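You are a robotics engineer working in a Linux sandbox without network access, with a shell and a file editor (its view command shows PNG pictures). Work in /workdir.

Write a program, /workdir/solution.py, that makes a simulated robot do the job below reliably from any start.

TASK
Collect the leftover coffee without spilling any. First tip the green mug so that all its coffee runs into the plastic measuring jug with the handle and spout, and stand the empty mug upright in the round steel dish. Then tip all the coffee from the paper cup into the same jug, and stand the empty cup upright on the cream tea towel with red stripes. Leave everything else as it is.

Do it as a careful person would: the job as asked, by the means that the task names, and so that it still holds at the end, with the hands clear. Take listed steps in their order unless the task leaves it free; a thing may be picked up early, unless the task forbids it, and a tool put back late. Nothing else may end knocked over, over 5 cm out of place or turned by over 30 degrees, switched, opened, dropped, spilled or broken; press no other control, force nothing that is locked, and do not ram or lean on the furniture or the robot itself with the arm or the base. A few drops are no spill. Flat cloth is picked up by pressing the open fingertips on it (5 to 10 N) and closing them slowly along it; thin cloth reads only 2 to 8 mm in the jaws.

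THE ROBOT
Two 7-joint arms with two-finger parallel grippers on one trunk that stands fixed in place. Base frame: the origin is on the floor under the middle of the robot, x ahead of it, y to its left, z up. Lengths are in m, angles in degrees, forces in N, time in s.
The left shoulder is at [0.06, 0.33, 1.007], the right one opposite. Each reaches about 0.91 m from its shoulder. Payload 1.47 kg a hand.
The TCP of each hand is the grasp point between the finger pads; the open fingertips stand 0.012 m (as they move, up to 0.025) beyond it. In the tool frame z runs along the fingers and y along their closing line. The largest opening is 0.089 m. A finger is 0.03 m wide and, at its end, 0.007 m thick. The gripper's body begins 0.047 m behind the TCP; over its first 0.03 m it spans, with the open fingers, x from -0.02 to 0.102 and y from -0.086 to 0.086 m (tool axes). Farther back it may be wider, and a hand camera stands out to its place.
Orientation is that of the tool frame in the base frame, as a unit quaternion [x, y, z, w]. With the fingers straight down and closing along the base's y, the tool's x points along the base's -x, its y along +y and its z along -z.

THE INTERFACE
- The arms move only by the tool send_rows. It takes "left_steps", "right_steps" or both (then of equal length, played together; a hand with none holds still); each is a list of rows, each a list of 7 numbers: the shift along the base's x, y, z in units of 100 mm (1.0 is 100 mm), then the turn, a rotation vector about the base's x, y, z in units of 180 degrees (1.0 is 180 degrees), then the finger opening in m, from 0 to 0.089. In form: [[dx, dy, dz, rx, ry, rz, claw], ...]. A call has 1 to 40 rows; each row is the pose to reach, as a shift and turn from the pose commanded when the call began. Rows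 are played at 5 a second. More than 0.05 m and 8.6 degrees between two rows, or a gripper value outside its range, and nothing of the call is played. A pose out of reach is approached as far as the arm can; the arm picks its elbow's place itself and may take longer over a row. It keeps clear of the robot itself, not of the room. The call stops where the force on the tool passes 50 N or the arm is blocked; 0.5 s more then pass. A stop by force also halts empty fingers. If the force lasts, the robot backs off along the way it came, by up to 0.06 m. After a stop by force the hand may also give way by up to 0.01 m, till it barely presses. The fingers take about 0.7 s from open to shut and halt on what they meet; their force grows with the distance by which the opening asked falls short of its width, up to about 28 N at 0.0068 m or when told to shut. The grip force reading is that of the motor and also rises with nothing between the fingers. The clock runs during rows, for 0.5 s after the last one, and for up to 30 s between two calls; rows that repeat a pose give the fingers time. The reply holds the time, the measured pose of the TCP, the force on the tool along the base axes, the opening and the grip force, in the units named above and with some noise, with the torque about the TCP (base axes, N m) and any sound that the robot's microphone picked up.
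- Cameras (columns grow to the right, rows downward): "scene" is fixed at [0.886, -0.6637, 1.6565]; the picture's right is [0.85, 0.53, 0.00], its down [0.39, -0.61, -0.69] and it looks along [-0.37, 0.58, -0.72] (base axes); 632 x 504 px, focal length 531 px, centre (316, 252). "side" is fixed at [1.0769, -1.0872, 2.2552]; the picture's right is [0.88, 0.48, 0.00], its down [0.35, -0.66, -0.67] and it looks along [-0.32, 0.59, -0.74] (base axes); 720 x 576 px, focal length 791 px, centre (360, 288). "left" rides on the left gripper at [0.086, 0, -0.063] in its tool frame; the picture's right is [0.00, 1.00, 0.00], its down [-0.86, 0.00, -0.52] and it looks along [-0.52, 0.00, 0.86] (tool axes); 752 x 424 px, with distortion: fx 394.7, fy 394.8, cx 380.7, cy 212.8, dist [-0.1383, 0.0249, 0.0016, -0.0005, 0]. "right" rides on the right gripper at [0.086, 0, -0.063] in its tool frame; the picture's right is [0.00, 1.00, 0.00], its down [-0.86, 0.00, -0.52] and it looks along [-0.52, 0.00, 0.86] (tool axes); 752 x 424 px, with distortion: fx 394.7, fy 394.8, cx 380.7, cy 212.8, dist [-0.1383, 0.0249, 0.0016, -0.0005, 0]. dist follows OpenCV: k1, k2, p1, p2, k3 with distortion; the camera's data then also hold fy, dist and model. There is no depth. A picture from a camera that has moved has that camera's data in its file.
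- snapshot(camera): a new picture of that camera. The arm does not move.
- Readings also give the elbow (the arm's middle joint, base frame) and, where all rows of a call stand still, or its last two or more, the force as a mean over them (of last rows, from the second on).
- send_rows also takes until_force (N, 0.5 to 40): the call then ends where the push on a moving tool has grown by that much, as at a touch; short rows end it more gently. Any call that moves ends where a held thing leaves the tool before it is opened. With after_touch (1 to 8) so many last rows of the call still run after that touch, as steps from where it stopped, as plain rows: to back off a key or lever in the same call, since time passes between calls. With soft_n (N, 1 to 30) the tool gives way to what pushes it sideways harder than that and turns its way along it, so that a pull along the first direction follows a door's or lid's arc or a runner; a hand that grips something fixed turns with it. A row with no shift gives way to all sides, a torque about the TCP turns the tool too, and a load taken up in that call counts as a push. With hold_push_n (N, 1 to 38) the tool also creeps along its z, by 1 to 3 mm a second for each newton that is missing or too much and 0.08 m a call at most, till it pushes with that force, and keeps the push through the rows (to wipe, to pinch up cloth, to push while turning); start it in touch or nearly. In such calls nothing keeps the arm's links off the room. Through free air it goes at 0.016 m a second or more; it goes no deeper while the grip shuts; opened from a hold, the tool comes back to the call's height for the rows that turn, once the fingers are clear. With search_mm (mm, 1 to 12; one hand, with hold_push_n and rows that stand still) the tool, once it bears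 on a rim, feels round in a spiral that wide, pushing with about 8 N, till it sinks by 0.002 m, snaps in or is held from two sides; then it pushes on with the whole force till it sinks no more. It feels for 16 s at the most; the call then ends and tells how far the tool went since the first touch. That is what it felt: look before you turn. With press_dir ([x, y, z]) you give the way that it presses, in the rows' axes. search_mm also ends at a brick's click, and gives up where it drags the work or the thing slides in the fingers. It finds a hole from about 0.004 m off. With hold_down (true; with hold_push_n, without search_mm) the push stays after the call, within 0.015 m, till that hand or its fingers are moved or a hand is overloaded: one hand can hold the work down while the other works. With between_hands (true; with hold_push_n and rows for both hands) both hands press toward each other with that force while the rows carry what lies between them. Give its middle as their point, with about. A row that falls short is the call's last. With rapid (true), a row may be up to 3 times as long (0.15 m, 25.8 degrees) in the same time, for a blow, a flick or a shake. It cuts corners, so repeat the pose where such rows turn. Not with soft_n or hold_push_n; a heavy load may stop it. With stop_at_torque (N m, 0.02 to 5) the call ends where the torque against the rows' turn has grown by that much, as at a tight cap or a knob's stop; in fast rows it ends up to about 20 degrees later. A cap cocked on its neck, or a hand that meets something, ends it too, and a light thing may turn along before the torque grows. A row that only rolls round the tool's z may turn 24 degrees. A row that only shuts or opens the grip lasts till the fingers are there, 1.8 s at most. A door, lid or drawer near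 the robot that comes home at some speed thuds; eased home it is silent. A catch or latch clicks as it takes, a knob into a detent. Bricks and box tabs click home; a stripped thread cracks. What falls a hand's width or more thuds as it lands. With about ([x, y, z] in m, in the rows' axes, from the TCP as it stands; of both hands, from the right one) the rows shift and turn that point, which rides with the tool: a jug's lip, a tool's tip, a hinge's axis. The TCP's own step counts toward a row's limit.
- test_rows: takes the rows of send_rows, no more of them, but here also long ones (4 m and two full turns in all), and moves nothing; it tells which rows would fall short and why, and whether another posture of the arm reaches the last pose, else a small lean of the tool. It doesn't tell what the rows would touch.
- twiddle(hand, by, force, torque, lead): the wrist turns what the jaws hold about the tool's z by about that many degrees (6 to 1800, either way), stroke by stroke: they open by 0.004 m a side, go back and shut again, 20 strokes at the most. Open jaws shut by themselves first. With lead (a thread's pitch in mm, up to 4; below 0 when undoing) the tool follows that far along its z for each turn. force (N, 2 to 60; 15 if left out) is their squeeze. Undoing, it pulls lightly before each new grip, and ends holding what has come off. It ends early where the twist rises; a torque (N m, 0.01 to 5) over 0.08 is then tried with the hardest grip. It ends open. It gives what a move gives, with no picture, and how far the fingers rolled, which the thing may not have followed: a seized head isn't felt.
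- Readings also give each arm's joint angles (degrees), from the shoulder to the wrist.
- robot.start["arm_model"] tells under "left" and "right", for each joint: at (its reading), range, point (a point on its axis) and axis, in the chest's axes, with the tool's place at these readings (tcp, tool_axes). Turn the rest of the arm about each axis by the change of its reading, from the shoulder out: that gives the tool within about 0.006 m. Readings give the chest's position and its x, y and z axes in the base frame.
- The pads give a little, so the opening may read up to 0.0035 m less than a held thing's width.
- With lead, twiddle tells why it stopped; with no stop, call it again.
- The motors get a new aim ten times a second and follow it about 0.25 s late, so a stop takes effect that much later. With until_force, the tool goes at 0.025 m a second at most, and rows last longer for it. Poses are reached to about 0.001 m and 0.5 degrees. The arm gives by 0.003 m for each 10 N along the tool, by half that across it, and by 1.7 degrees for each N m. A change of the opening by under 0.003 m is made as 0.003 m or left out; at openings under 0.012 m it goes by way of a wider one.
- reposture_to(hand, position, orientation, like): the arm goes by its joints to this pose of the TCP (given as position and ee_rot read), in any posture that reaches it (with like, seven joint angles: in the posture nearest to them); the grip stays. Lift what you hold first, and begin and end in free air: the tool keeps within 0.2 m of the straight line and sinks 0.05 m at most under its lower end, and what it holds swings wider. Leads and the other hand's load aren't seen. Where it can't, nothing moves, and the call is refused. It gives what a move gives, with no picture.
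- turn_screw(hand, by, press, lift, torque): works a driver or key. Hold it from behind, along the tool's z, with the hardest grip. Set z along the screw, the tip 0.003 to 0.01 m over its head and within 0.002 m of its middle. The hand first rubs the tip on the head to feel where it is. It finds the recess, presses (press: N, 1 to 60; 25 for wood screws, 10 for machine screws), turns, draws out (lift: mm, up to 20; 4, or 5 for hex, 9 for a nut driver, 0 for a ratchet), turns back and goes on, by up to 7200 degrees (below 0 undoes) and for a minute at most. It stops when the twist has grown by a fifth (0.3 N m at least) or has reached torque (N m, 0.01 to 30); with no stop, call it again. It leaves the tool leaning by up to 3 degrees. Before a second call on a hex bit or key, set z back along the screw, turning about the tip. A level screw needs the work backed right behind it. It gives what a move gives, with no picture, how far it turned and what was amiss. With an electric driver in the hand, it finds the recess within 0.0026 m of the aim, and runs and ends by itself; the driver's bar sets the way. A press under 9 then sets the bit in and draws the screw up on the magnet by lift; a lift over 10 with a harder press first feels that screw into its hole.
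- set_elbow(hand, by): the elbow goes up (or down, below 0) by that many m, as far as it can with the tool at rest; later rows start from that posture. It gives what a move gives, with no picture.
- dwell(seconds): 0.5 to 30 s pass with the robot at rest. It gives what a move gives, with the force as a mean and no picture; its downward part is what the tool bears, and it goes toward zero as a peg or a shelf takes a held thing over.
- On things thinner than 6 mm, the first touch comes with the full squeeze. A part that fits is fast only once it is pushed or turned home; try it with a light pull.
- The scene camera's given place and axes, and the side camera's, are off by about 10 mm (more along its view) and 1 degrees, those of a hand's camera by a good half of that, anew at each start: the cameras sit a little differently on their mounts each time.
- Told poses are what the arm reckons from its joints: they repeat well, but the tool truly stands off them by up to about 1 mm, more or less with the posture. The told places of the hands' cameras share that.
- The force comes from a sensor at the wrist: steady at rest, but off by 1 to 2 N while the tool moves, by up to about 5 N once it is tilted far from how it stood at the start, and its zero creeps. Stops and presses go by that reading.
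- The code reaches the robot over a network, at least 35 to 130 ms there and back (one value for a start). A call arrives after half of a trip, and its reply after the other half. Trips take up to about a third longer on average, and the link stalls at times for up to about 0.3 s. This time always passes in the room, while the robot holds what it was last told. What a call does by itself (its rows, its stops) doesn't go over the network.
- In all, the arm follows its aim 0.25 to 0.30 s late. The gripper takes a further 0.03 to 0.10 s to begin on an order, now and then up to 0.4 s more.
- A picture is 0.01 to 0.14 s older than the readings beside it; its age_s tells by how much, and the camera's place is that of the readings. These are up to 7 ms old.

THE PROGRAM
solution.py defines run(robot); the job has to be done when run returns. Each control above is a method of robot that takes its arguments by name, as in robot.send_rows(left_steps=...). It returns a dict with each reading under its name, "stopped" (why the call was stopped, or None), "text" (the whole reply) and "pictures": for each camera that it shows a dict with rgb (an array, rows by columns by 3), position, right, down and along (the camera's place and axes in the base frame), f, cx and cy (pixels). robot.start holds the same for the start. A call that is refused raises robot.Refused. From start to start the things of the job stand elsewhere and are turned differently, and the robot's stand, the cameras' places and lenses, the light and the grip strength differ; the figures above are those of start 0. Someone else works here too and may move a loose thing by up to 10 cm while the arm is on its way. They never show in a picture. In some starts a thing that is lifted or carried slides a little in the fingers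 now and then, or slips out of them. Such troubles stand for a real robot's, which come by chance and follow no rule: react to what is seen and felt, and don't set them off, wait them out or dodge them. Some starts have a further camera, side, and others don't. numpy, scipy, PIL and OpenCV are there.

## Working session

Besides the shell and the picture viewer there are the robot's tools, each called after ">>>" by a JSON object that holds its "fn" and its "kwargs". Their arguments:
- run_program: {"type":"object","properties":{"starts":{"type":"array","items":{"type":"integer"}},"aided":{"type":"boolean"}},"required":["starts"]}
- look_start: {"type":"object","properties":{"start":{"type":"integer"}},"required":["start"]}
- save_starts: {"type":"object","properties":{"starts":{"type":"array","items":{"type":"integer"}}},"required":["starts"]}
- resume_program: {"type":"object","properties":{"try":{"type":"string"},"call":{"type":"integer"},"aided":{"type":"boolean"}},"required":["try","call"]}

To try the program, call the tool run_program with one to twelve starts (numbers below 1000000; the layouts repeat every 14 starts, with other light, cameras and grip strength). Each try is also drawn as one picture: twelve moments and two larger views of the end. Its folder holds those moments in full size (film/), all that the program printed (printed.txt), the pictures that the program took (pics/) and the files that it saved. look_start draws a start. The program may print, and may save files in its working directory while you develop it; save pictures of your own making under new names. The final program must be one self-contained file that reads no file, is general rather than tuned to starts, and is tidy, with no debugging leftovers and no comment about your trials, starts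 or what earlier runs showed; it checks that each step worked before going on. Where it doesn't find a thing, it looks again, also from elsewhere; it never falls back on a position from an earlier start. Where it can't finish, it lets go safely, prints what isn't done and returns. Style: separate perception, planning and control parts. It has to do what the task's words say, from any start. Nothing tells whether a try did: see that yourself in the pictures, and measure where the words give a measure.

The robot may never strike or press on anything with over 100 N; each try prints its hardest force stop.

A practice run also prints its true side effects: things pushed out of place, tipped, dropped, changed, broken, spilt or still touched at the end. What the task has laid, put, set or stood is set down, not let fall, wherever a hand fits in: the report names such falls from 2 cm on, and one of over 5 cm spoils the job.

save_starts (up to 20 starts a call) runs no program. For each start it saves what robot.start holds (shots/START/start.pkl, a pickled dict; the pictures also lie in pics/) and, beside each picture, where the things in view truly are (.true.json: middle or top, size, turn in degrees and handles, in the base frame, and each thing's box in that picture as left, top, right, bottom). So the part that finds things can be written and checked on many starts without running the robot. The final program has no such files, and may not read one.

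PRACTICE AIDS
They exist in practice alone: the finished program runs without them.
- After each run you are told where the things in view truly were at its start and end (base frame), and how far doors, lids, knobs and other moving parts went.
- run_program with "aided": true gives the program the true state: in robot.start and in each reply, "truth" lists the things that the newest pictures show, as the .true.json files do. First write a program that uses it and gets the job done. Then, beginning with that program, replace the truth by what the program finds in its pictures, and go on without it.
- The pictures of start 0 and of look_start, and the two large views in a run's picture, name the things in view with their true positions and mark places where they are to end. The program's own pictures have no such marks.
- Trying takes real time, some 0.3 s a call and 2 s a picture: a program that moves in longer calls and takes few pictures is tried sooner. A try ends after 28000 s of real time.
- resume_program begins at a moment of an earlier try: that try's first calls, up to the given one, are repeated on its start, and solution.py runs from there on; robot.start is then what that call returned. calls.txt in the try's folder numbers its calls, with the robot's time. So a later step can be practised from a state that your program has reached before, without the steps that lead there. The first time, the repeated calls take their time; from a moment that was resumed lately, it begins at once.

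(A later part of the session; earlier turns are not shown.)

>>> {"fn": "run_program", "kwargs": {"starts": [163,164,166], "aided": true}}

```text
start 163: the program ran to its end; ended at 277 s after 176 calls; force stops 0; side effects: none; picture: runs/022_start163/film.png
truly, at the start (base frame, m): mug middle [0.382, 0.148, 0.807], turned -13.0 degrees; measuring jug middle [0.416, -0.152, 0.832], turned -9.0 degrees; parts dish top [0.414, 0.441, 0.774], turned 23.0 degrees; paper cup middle [0.507, -0.505, 0.816], turned 164.0 degrees; striped linen tea towel middle [0.791, 0.05, 0.761], its own corners [[0.581, 0.355, 0.761], [0.584, -0.245, 0.761], [1.006, -0.249, 0.761], [1.004, 0.351, 0.762]], 100% lying open
truly, at the end (base frame, m): mug middle [0.416, 0.457, 0.821], turned 79.0 degrees; measuring jug middle [0.416, -0.152, 0.832], turned -9.0 degrees; parts dish top [0.414, 0.441, 0.774], turned 23.0 degrees; paper cup middle [0.714, 0.054, 0.817], turned -142.0 degrees; striped linen tea towel middle [0.791, 0.05, 0.761], its own corners [[0.581, 0.355, 0.761], [0.584, -0.245, 0.761], [1.006, -0.249, 0.761], [1.004, 0.351, 0.762]], 100% lying open; white slider pen middle [0.69, -0.346, 0.769], turned -92.0 degrees; blue slider pen middle [0.716, -0.35, 0.769], turned -87.0 degrees; steel carabiner middle [0.619, -0.329, 0.767], turned -82.0 degrees; carabiner gate middle [0.606, -0.33, 0.767], turned to -0.0 degrees (shut 0.0, open 32.0); orange slider pen middle [0.663, -0.352, 0.769], turned -86.0 degrees; blue pen thumb slider middle [0.716, -0.36, 0.776], slid to 0.0 (shut 0.0, open 0.008); steel parts dish middle [0.414, 0.441, 0.781], turned 23.0 degrees; turntable key middle [0.766, -0.368, 0.777], slid to -0.0 (shut 0.0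, open 0.002); turntable platter middle [0.848, -0.368, 0.792], turned to -0.0 degrees (shut 0.0, open 360.0); show case lid middle [1.077, -0.02, 0.79], turned to -0.0 degrees (shut 0.0, open 100.0); capsule cap middle [0.62, -0.397, 0.802], turned -90.0 degrees
truly, parts that move: tare key slides from 0 (shut) to 2 (open) mm: -0 at the start, -0 to -0 on the way, -0 at the end; scale power key slides from 0 (shut) to 2 (open) mm: -0 at the start, -0 to -0 on the way, -0 at the end; gauge zero key slides from 0 (shut) to 2 (open) mm: -0 at the start, -0 to -0 on the way, -0 at the end; gauge power key slides from 0 (shut) to 2 (open) mm: -0 at the start, -0 to -0 on the way, -0 at the end; contact arm turns from 0 (shut) to 78 (open) degrees: -0 at the start, -0 to -0 on the way, -0 at the end; lifting lever turns from 0 (shut) to 38 (open) degrees: -0 at the start, -0 to -0 on the way, -0 at the end; fob light button slides from 0 (shut) to 2 (open) mm: -0 at the start, -0 to -0 on the way, -0 at the end; carabiner gate turns from 0 (shut) to 32 (open) degrees: -0 at the start, -0 to -0 on the way, -0 at the end
CFG {'noside': 1, 'events': {'drop': (['close_on', 'raise_load'], 2, 'drop')}}
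FAULT drop
Trying again: the paper cup is neither seen nor felt in the fingers.
   TRUTH paper cup [0.714 0.056 0.827] -> [0.714 0.054 0.817] yaw -142.0 tilt 0 call 167 ['put_down', 'stand_clear', 'release', 'set_fingers']
Done.
cpu 72 s, calls 175, clock 276

start 164: the program ran to its end; ended at 267 s after 177 calls; force stops 0; side effects: none; picture: runs/022_start164/film.png
truly, at the start (base frame, m): mug middle [0.51, 0.17, 0.807], turned -133.0 degrees; measuring jug middle [0.524, -0.114, 0.832], turned -82.0 degrees; parts dish top [0.505, 0.509, 0.774], turned 108.0 degrees; paper cup middle [0.421, -0.359, 0.816], turned 53.0 degrees; striped linen tea towel middle [0.841, 0.05, 0.761], its own corners [[0.631, 0.355, 0.761], [0.634, -0.245, 0.761], [1.056, -0.249, 0.761], [1.054, 0.351, 0.762]], 100% lying open
truly, at the end (base frame, m): mug middle [0.51, 0.498, 0.821], turned -82.0 degrees; measuring jug middle [0.524, -0.114, 0.832], turned -82.0 degrees; parts dish top [0.505, 0.509, 0.774], turned 108.0 degrees; paper cup middle [0.712, -0.008, 0.817], turned 38.0 degrees; striped linen tea towel middle [0.841, 0.05, 0.761], its own corners [[0.631, 0.355, 0.761], [0.634, -0.245, 0.761], [1.056, -0.249, 0.761], [1.054, 0.351, 0.762]], 100% lying open; steel carabiner middle [0.669, -0.329, 0.767], turned -82.0 degrees; carabiner gate middle [0.656, -0.33, 0.767], turned to -0.0 degrees (shut 0.0, open 32.0); white slider pen middle [0.74, -0.346, 0.769], turned -92.0 degrees; orange slider pen middle [0.713, -0.352, 0.769], turned -86.0 degrees; white pen thumb slider middle [0.74, -0.356, 0.776], slid to 0.0 (shut 0.0, open 0.008); blue slider pen middle [0.766, -0.35, 0.769], turned -87.0 degrees; orange pen thumb slider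 middle [0.714, -0.362, 0.776], slid to 0.0 (shut 0.0, open 0.008); blue pen thumb slider middle [0.766, -0.36, 0.776], slid to 0.0 (shut 0.0, open 0.008); capsule cap middle [0.67, -0.397, 0.802], turned -90.0 degrees; turntable key middle [0.816, -0.368, 0.777], slid to -0.0 (shut 0.0, open 0.002); felt tray middle [0.715, -0.382, 0.768], turned -90.0 degrees
truly, parts that move: tare key slides from 0 (shut) to 2 (open) mm: -0 at the start, -0 to -0 on the way, -0 at the end; scale power key slides from 0 (shut) to 2 (open) mm: -0 at the start, -0 to -0 on the way, -0 at the end; gauge zero key slides from 0 (shut) to 2 (open) mm: -0 at the start, -0 to -0 on the way, -0 at the end; gauge power key slides from 0 (shut) to 2 (open) mm: -0 at the start, -0 to -0 on the way, -0 at the end; fob light button slides from 0 (shut) to 2 (open) mm: -0 at the start, -0 to -0 on the way, -0 at the end; carabiner gate turns from 0 (shut) to 32 (open) degrees: -0 at the start, -0 to -0 on the way, -0 at the end; orange pen thumb slider slides from 0 (shut) to 8 (open) mm: 0 at the start, 0 to 0 on the way, 0 at the end; white pen thumb slider slides from 0 (shut) to 8 (open) mm: 0 at the start, 0 to 0 on the way, 0 at the end
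CFG {'noside': 1, 'events': {'drop': (['close_on', 'raise_load'], 1, 'drop')}}
FAULT drop
Trying again: the green mug is neither seen nor felt in the fingers.
   TRUTH paper cup [ 0.714 -0.007  0.819] -> [ 0.712 -0.008  0.817] yaw 38.0 tilt 0 call 168 ['put_down', 'stand_clear', 'release', 'set_fingers']
Done.
cpu 68 s, calls 176, clock 266

start 166: the program ran to its end; ended at 98 s after 58 calls; force stops 0; side effects: mug tipped; mug is still touched; picture: runs/022_start166/film.png
truly, at the start (base frame, m): mug middle [0.489, 0.128, 0.807], turned -156.0 degrees; measuring jug middle [0.48, -0.035, 0.832], turned -90.0 degrees; parts dish top [0.474, 0.476, 0.774], turned 85.0 degrees; paper cup middle [0.366, -0.436, 0.816], turned -103.0 degrees; striped linen tea towel middle [0.791, 0.1, 0.761], its own corners [[0.581, 0.405, 0.761], [0.584, -0.195, 0.761], [1.006, -0.199, 0.761], [1.004, 0.401, 0.762]], 100% lying open
truly, at the end (base frame, m): mug middle [0.433, -0.03, 0.99], turned -103.0 degrees; measuring jug middle [0.48, -0.035, 0.832], turned -90.0 degrees; parts dish top [0.474, 0.476, 0.774], turned 85.0 degrees; paper cup middle [0.366, -0.436, 0.816], turned -103.0 degrees; striped linen tea towel middle [0.791, 0.1, 0.761], its own corners [[0.581, 0.405, 0.761], [0.584, -0.195, 0.761], [1.006, -0.199, 0.761], [1.004, 0.401, 0.762]], 100% lying open; capsule cap middle [0.62, -0.347, 0.802], turned -90.0 degrees; pill capsule middle [0.62, -0.347, 0.782], turned -90.0 degrees; carabiner gate middle [0.606, -0.28, 0.767], turned to -0.0 degrees (shut 0.0, open 32.0); fob light button middle [0.626, -0.394, 0.773], slid to -0.0 (shut 0.0, open 0.002); steel carabiner middle [0.619, -0.279, 0.767], turned -82.0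 degrees; yellow fob light middle [0.617, -0.389, 0.768], turned -29.0 degrees; orange pen thumb slider middle [0.664, -0.312, 0.776], slid to 0.0 (shut 0.0, open 0.008); orange slider pen middle [0.663, -0.302, 0.769], turned -86.0 degrees; felt tray middle [0.665, -0.332, 0.768], turned -90.0 degrees; white pen thumb slider middle [0.69, -0.306, 0.776], slid to 0.0 (shut 0.0, open 0.008); white slider pen middle [0.69, -0.296, 0.769], turned -92.0 degrees
truly, parts that move: tare key slides from 0 (shut) to 2 (open) mm: -0 at the start, -0 to -0 on the way, -0 at the end; scale power key slides from 0 (shut) to 2 (open) mm: -0 at the start, -0 to -0 on the way, -0 at the end; gauge zero key slides from 0 (shut) to 2 (open) mm: -0 at the start, -0 to -0 on the way, -0 at the end; gauge power key slides from 0 (shut) to 2 (open) mm: -0 at the start, -0 to -0 on the way, -0 at the end; lifting lever turns from 0 (shut) to 38 (open) degrees: -0 at the start, -0 to -0 on the way, -0 at the end; fob light button slides from 0 (shut) to 2 (open) mm: -0 at the start, -0 to -0 on the way, -0 at the end; carabiner gate turns from 0 (shut) to 32 (open) degrees: -0 at the start, -0 to -0 on the way, -0 at the end; orange pen thumb slider slides from 0 (shut) to 8 (open) mm: 0 at the start, 0 to 0 on the way, 0 at the end
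CFG {'noside': 1, 'handblind': 1, 'events': {'alarm': (['put_down', 'carry', 'follow'], 2, 'alarm')}}
Stopped: the left arm did not get where it was sent.
The left hand stays where it is: the left arm did not get where it was sent.
Not done: empty the green mug into the jug; empty the paper cup into the jug; stand the green mug in the dish; stand the paper cup on the towel.
cpu 41 s, calls 58, clock 98
```

```bash
cd /workdir && tail -n 32 runs/022_start166/trace.txt | cut -c1-260; echo; tail -n 16 runs/022_start163/trace.txt | cut -c1-260; python3 - <<'E'
import pickle,numpy as np
L=pickle.load(open('runs/022_start166/log.pkl','rb'))
print(L[0]['arm_model']['left']['range'])
for e in L[-12:]:
    if e['call']!='snapshot': print(e['n'],e['call'],e['stack'],repr(e.get('stopped')),[k for k in e if k not in('kw','pictures')][:40] if e is L[-1] else '')
E
```

```text
1 t 5.2 aim_camera/swing left [0.3333, 0.505, 1.1525] [-61, -22, -7, 122, 48, 106, -114] F [-1.1, -2.3, 1.9] w 0.0888 0.2  
2 t 8.7 aim_camera/swing right [0.3329, -0.5052, 1.153] [-61, -22, -7, 122, 48, 106, -114] F [0.0, 0.2, 0.1] w 0.0888 0.1  
6 t 10.8 aim_camera/swing left [0.4805, 0.4259, 1.0644] [-46, 22, 4, 98, 56, 119, -132] F [-0.9, -0.1, 1.0] w 0.0888 0.1  
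7 t 13.5 aim_camera/swing right [0.4789, -0.4264, 1.065] [-46, 22, 4, 99, 56, 119, -132] F [0.0, 0.6, -0.1] w 0.0888 0.0  
      fits 68 64 78 66 | mug e1 y0 f68 | jug e1 y0 f64 | cup e1 f78 | ish e2 f66
      fits 80 68 71 64 89 | mug e1 y0 f80 | jug e1 y0 f68 | cup e2 f71 | ish e3 f64
14 t 41.9 pick_up/choose_approach/aim_camera/swing right [0.4812, -0.3322, 1.0731] [-36, 13, 2, 113, 65, 114, -133] F [0.1, 0.3, 0.2] w 0.0888 0.1  
15 t 44.6 pick_up/swing left [0.5332, 0.1795, 1.019] [-3, 18, 3, 92, 37, 95, -125] F [0.3, 0.9, -0.4] w 0.0888 0.1  
      fits 85 69 64 64 | mug e0 y0 f85 | jug e1 y0 f69 | cup e2 f64 | ish e4 f64
19 t 51.8 pick_up/feel left [0.5324, 0.1812, 0.8824] [-2, 26, 3, 102, 37, 80, -135] F [0.9, 0.4, 0.1] w 0.0888 0.2  
      fits 83 67 64 52 | mug e1 y0 f83 | jug e1 y0 f67 | cup e2 f64 | ish e4 f64
23 t 56.3 pick_up/feel left [0.5067, 0.138, 0.8328] [1, 28, 6, 110, 41, 70, -137] F [0.0, 0.7, -0.1] w 0.0888 0.1  
      fits 72 67 65 53 | mug e1 y0 f72 | jug e1 y0 f67 | cup e2 f65 | ish e4 f64
27 t 58.9 pick_up/close_on/set_fingers left [0.5069, 0.1382, 0.8332] [1, 28, 6, 110, 41, 70, -137] F [0.6, 0.4, 0.2] w 0.0792 22.9  
28 t 60.7 pick_up/close_on/move left [0.5068, 0.1379, 0.8445] [1, 26, 6, 109, 41, 71, -136] F [-0.1, 0.8, -4.2] w 0.0792 23.0  
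      fits 68 67 64 52 | jug e1 y0 f67 | cup e2 f64 | ish e4 f64 | HELD slip(0,1,1|-1) | err(-0,-0,0|1)
32 t 65.4 pick_up/close_on/raise_load/move left [0.5073, 0.1382, 1.008] [-2, 14, 7, 100, 39, 89, -124] F [0.0, 0.2, -3.8] w 0.0792 22.7  
      fits 71 66 64 57 | jug e1 y0 f66 | cup e2 f64 | ish e4 f64 | HELD slip(-0,1,1|-3) | err(-2,-0,0|1)
36 t 68.0 pour/carry/raise_load/move left [0.5067, 0.1369, 1.0073] [-2, 15, 7, 100, 40, 90, -125] F [0.2, 0.6, -4.0] w 0.0792 22.3  
37 t 72.6 pour/carry left [0.4313, -0.005, 1.0071] [12, -17, 26, 141, 74, 27, -86] F [-0.8, -1.8, -2.8] w 0.0792 22.9  
      fits 75 64 70 58 | jug e2 y0 f64 | cup e2 f70 | ish e4 f64 | HELD slip(-0,1,-0|-2) | err(-1,0,0|-2)
41 t 77.4 pour/tip_out left [0.4272, -0.0029, 1.0016] [4, -6, 26, 124, 42, 56, -48] F [-0.4, -0.5, -3.3] w 0.0792 22.6  
      fits 75 65 64 62 | jug e1 y0 f65 | cup e2 f64 | ish e3 f62 | HELD slip(-0,1,0|-1) | err(-0,0,0|0)
45 t 81.7 pour/tip_out left [0.4302, -0.004, 0.9939] [3, 12, 25, 104, 33, 78, -31] F [0.3, 1.2, -4.3] w 0.0792 23.1  
      fits 65 62 64 60 | jug e1 y0 f62 | cup e2 f64 | ish e3 f62 | HELD slip(-0,1,1|-0) | err(-1,1,1|0)
49 t 89.1 pour/tip_out left [0.4641, -0.0141, 0.9893] [10, 68, 27, 39, 40, 129, 16] F [1.4, 4.0, -3.3] w 0.0792 22.8  
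50 t 92.1 pour/tip_out/has_run_dry/rest left [0.4643, -0.0139, 0.9891] [10, 67, 27, 39, 39, 129, 16] F [1.5, 4.0, -3.6] w 0.0792 22.5  
      fits 68 61 64 43 -25 | jug e1 y0 f62 | cup e2 f64 | ish e3 f62 | HELD slip(3,2,0|10) | err(-1,0,1|1)
54 t 94.0 pour/tip_out/move left [0.4647, -0.0137, 0.9911] [13, 76, 29, 24, 41, 136, 23] F [1.3, 3.9, -3.5] w 0.0792 23.0  
      fits 73 62 65 51 | jug e2 y0 f62 | cup e2 f65 | ish e3 f62 | HELD slip(3,1,-1|10) | err(-0,1,1|1)
58 t 98.3 put_down/carry/raise_load/move left [0.4646, -0.0132, 0.9928] [14, 75, 36, 22, 30, 135, 13] F [1.0, 3.6, -3.7] w 0.0792 23.0  

      fits 60 61 59 75 | jug e2 y0 f62 | ish e0 f70 | mug e1 y2 f75 | HELD slip(2,0,-2|0) | err(-2,-1,-1|-1)
153 t 254.3 put_down/carry right [0.7141, 0.047, 0.9979] [0, 52, 26, 65, 62, 61, -107] F [0.0, 1.2, -0.9] w 0.0688 2.1  
      fits 47 | jug e2 y0 f62 | ish e0 f70 | mug e1 y2 f75 | HELD slip(2,0,14|-8) | err(-1,-0,-1|-0)
157 t 257.3 put_down/confirm/look/check_hold/set_fingers right [0.7141, 0.047, 0.9981] [0, 52, 26, 65, 62, 61, -107] F [-0.3, 1.0, -0.9] w 0.0664 5.1  
      fits 62 39 64 | jug e1 y0 f62 | ish e0 f70 | mug e2 y2 f64 | HELD slip(2,0,14|-8) | err(-2,-0,0|-0)
158 t 260.6 put_down/move right [0.7136, 0.0468, 0.8673] [-2, 69, 30, 62, 67, 62, -124] F [0.0, 1.0, -1.0] w 0.0664 4.3  
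      fits 51 63 56 76 | jug e1 y0 f63 | ish e0 f70 | mug e2 y2 f76 | HELD slip(3,1,12|-8) | err(0,0,-1|-1)
162 t 262.8 put_down/touch_down/move right [0.7156, 0.045, 0.8527] [-2, 71, 30, 61, 66, 62, -125] F [-0.2, 1.1, -0.9] w 0.0664 4.8  
163 t 267.0 put_down/touch_down/feel right [0.7142, 0.0455, 0.8197] [-2, 75, 30, 58, 66, 62, -126] F [-0.1, 1.1, -0.7] w 0.0664 4.4  
      fits 51 61 58 68 | jug e1 y0 f63 | ish e0 f70 | mug e1 y2 f68 | cup e1 f42
   TRUTH paper cup [0.714 0.056 0.827] -> [0.714 0.054 0.817] yaw -142.0 tilt 0 call 167 ['put_down', 'stand_clear', 'release', 'set_fingers']
167 t 270.1 put_down/stand_clear/release/set_fingers right [0.7142, 0.0455, 0.8198] [-2, 75, 30, 58, 66, 62, -126] F [-0.2, 1.0, -0.6] w 0.0888 0.0  
168 t 273.1 put_down/stand_clear/withdraw/move right [0.7133, -0.0345, 0.8288] [-10, 70, 29, 66, 64, 67, -128] F [-0.5, 1.2, -1.3] w 0.0888 0.0  
169 t 276.2 put_down/stand_clear/withdraw/move right [0.7137, -0.034, 1.0203] [-14, 50, 32, 72, 65, 68, -114] F [-0.1, 1.1, -1.1] w 0.0888 0.1  
      fits 61 55 76 56 85 | jug e1 y0 f63 | ish e0 f70 | mug e1 y2 f76 | cup e1 f56
      fits 61 55 76 56 | jug e1 y0 f63 | ish e0 f70 | mug e1 y2 f76 | cup e1 f56
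[[-175.0, 175.0], [-116.0, 118.0], [-175.0, 175.0], [-3.0, 181.0], [-175.0, 175.0], [-95.0, 178.0], [-175.0, 175.0]]
49 send_rows ['clear_away', 'pour', 'tip_out'] None 
50 dwell ['clear_away', 'pour', 'tip_out', 'has_run_dry', 'rest'] None 
54 send_rows ['clear_away', 'pour', 'tip_out', 'move'] None 
58 send_rows ['let_go', 'put_down', 'carry', 'raise_load', 'move'] None ['stopped', 'clock', 'left_position', 'left_ee_rot', 'left_force', 'left_wrist_torque', 'left_width', 'left_gripper_force', 'left_joint angles', 'left_elbow', 'left hand out of reach, approached as far as the arm can', 'right_position', 'right_ee_rot', 'right_force', 'right_wrist_torque', 'right_width', 'right_gripper_force', 'right_joint angles', 'right_elbow', "left joints allow a turn about the tool's z of", 'chest position', 'chest axes', 'truth', 'n', 'call', 'stack']
```

View /workdir/runs/022_start166/film.png

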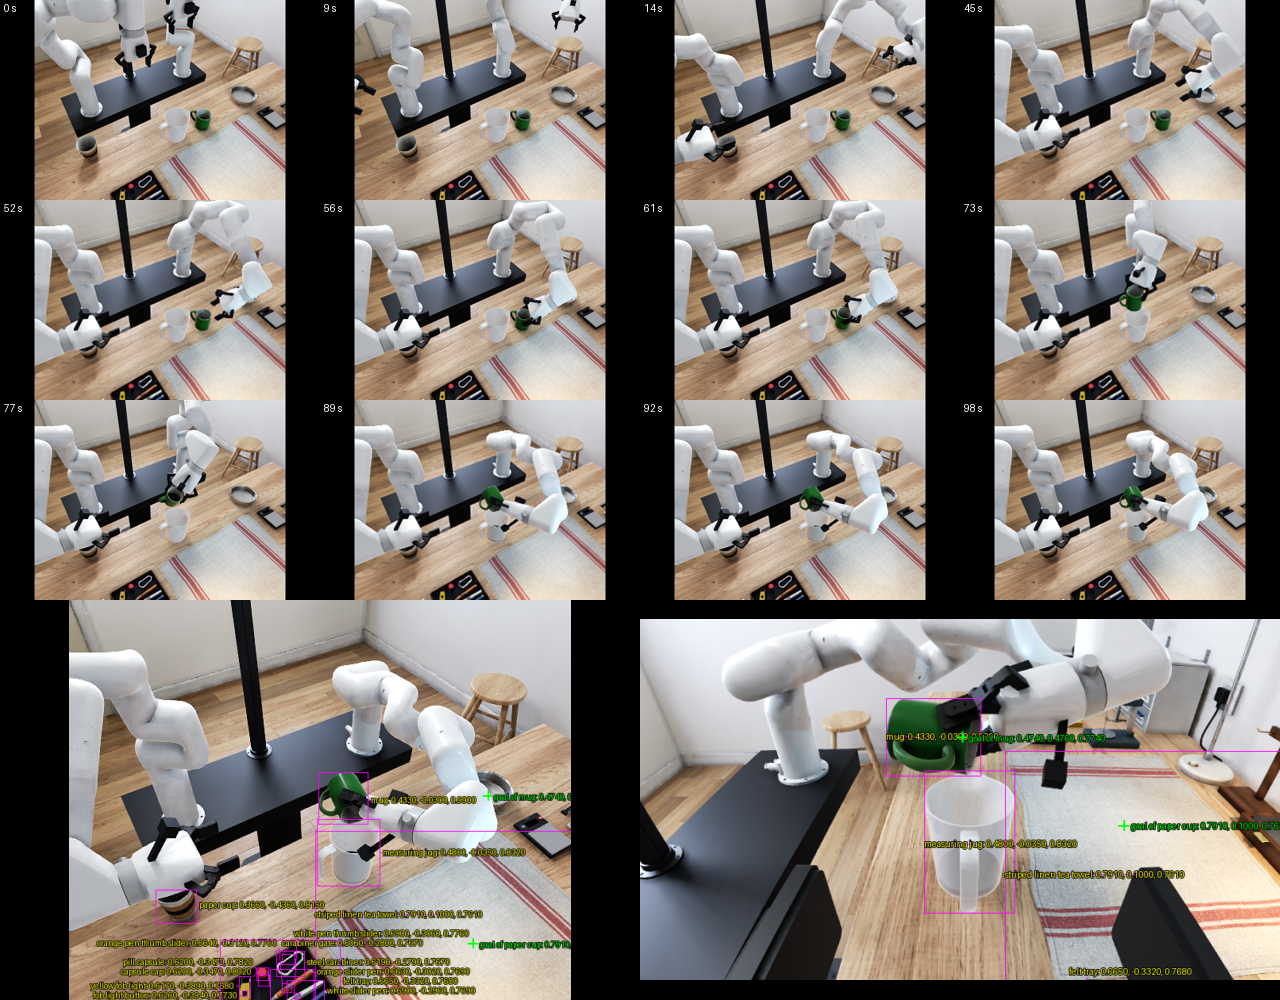

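```bash
cd /workdir && python3 - <<'E'
import pickle,numpy as np,glob
np.set_printoptions(precision=3,suppress=True,linewidth=200)
L=pickle.load(open('runs/022_start166/log.pkl','rb'))
for e in L:
    if e['n'] in (54,58):
        rows=np.array(e['kw']['left_steps']); print(e['n'],len(rows),rows[-1],{k:v for k,v in e.items() if 'reach' in k})
for d in sorted(glob.glob('runs/0[0-2]*/log.pkl'))[7:]:
    L=pickle.load(open(d,'rb')); out=[]
    for e in L:
        if e['call']=='dwell' and 'tip_out' in e['stack']:
            s='left' if e['left_gripper_force']>1 else 'right'; out.append('%s full tilt elbow %.0f'%(s,e[s+'_joint angles'][3]))
        if e['call']=='send_rows' and 'touch_down' in e['stack'] and 'feel' in e['stack']:
            s='left' if 'left_steps' in e['kw'] else 'right'; out.append('down %.0f'%(e[s+'_joint angles'][3]))
    print(d[5:-8],' | '.join(out),[e['n'] for e in L if any('reach' in k for k in e)])
E
cat t_plan.py
```

```text
54 4 [ 0.024  0.009  0.109 -0.005  0.037 -0.041  0.06 ] {'left hand out of reach, approached as far as the arm can': 'row 2 (row 2: the arm is stretched; short by 0.003 m and 3.0 degrees)'}
58 24 [ 0.196 -0.005  0.171 -0.356 -0.484 -0.212  0.06 ] {'left hand out of reach, approached as far as the arm can': 'row 6 (row 6: the arm is stretched; short by 0.003 m and 5.0 degrees)'}
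008_start10 left full tilt elbow 89 | down 129 | right full tilt elbow 49 | down 67 []
008_start12 left full tilt elbow 34 | down 138 | right full tilt elbow 65 | down 79 []
008_start13 left full tilt elbow 105 | down 120 | right full tilt elbow 78 | down 52 []
008_start18 left full tilt elbow 123 | down 134 | right full tilt elbow 70 | down 50 []
008_start3 left full tilt elbow 119 | down 123 | right full tilt elbow 63 | down 60 []
008_start9 left full tilt elbow 111 | down 140 | right full tilt elbow 74 | down 60 []
009_start101 left full tilt elbow 119 | down 123 | right full tilt elbow 85 | down 57 []
009_start102 left full tilt elbow 132 | down 128 | right full tilt elbow 70 | down 48 []
009_start103 left full tilt elbow 48 | down 95 | right full tilt elbow 66 | down 41 []
009_start104 left full tilt elbow 104 | down 121 | right full tilt elbow 74 | down 70 []
009_start105 left full tilt elbow 120 | down 118 | right full tilt elbow 104 | down 62 []
009_start106 left full tilt elbow 125 | down 128 | right full tilt elbow 51 | down 48 []
009_start107 left full tilt elbow 112 | down 140 | right full tilt elbow 83 | down 60 []
009_start108 left full tilt elbow 89 | down 128 | right full tilt elbow 78 | down 67 []
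010_start143 left full tilt elbow 120 | down 124 | right full tilt elbow 115 | down 66 []
010_start149 left full tilt elbow 112 | down 140 | right full tilt elbow 96 | down 61 []
010_start150 left full tilt elbow 92 | down 129 | right full tilt elbow 46 | down 65 []
010_start152 left full tilt elbow 46 | down 129 | down 113 []
021_start81234 left full tilt elbow 103 | down 120 | right full tilt elbow 76 | down 69 []
022_start163 left full tilt elbow 112 | down 137 | right full tilt elbow 110 | down 58 []
022_start164 left full tilt elbow 103 | down 121 | right full tilt elbow 77 | down 68 []
022_start166 left full tilt elbow 39 [54, 58]
import sys,time,pickle
exec(open('src/0_head.py').read()+open('src/2_plan.py').read())
from bk import truth,start
np.set_printoptions(precision=2,suppress=True,linewidth=170)
def world_of(T):
    w=World(0.76)
    for sh,n,off in((MUG,'mug',0.019),(JUG,'measuring jug',0.015),(CUP,'paper cup',0)):
        y=T[n]['yaw']*DEG; w.things[sh]=Thing(sh,at_height(np.array(T[n]['centre'])-off*heading(y),0.76+sh.height),y)
    w.things[DISH]=Thing(DISH,at_height(T['parts dish']['top'],0.76+DISH.height))
    m=np.array(T['striped linen tea towel']['centre']); w.towel=Towel(frame(m))
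    X,Y=np.meshgrid(np.arange(100)*.01+.2,np.arange(180)*.01-.9,indexing='ij')
    w.clutter=np.where((X>m[0]-0.21)&((np.abs(Y-m[1])>0.3)|(X>m[0]+0.21)),0.08,0)+0.2*(Y<-0.74)
    return w
def sim(s,w,verbose=True):
    st=start(s); K={k:Kinematics(st,k) for k in SIDES}; q={k:np.radians(st[k+'_joint angles']) for k in SIDES}
    def P(k):
        o=SIDES[k=='left']; return Planner(K[k],q[k],w,K[o].spheres(q[o][None])[0])
    def view(k,*a):
        v=P(k).choose_views(*a); q[k]=v[0][1]
        if verbose>1: print('  view',k,len(v),place_of(v[0][0]),np.degrees(q[k]).round())
    for k,sg in (('left',1),('right',-1)): view(k,np.array([0.5,sg*0.3,0.76]),0,75*DEG,0.5)
    out=[]
    for sh,k,o,sg in((MUG,'left','right',1),(CUP,'right','left',-1)):
        view(o,w.things[JUG].rim,sg*90*DEG,35*DEG,0.45)
        t=time.time(); p=P(k); load=Load(sh,GRIPS[sh].hold(),0.)
        g=p.grasps(w.things[sh]); n1=len(g.cost); g.choice=[(c,i) for i,c in enumerate(g.choice)]
        yaw,qq=p.choose_grasp(w.things[sh],True); t=time.time()-t
        i=[i for (c,i) in g.choice if abs(c[0]-yaw)<1e-6 and np.allclose(c[1],qq)][0]
        load.handle=g.handle[i]; q[k]=g.joints[i]; tool=g.vessel[i]@load.hold
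        p=P(k); d,sl=p.choose_pour(load,tool); o2=p.pours(p.holding(load,tool),load); j=o2.choice.index((d,sl))
        q[k]=o2.joints[j]; tool=o2.vessel[j]@load.hold; p=P(k); o3=p.set_downs(p.holding(load,tool),load,*p.destination(sh))
        if verbose: print(s,sh.name,'t%.0f'%t,'n',n1,'yaw %.0f handle %.0f c %.1f'%(yaw/DEG,wrap(load.handle)/DEG,g.cost[i]),np.degrees(qq).round(),'| pour %.0f %.0f c %.1f'%(wrap(d)/DEG,sl/DEG,o2.cost[j]),np.degrees(q[k]).round(),'| set %.0f'%(wrap(o3.choice[0][0])/DEG),o3.choice[0][1],'c %.1f'%o3.cost[0],np.degrees(o3.joints[0]).round(),flush=True)
        out.append((g.cost[i],o2.cost[j],o3.cost[0]))
        w.things[sh]=Thing(sh,o3.choice[0][1]+sh.height*UP,o3.choice[0][0]+load.handle)
        a=raised_to(backed_off(upright(w.things[sh].rim,o3.choice[0][0])@load.hold,0.07),1.02); q[k]=K[k].approach(o3.joints,a[None],20)[0][0]
    return out
if __name__=='__main__':
    for s in map(int,sys.argv[1:]):
        try: sim(s,world_of(truth(s)),2 if s==0 else 1)
        except Trouble as e: print(s,'TROUBLE',e)
```

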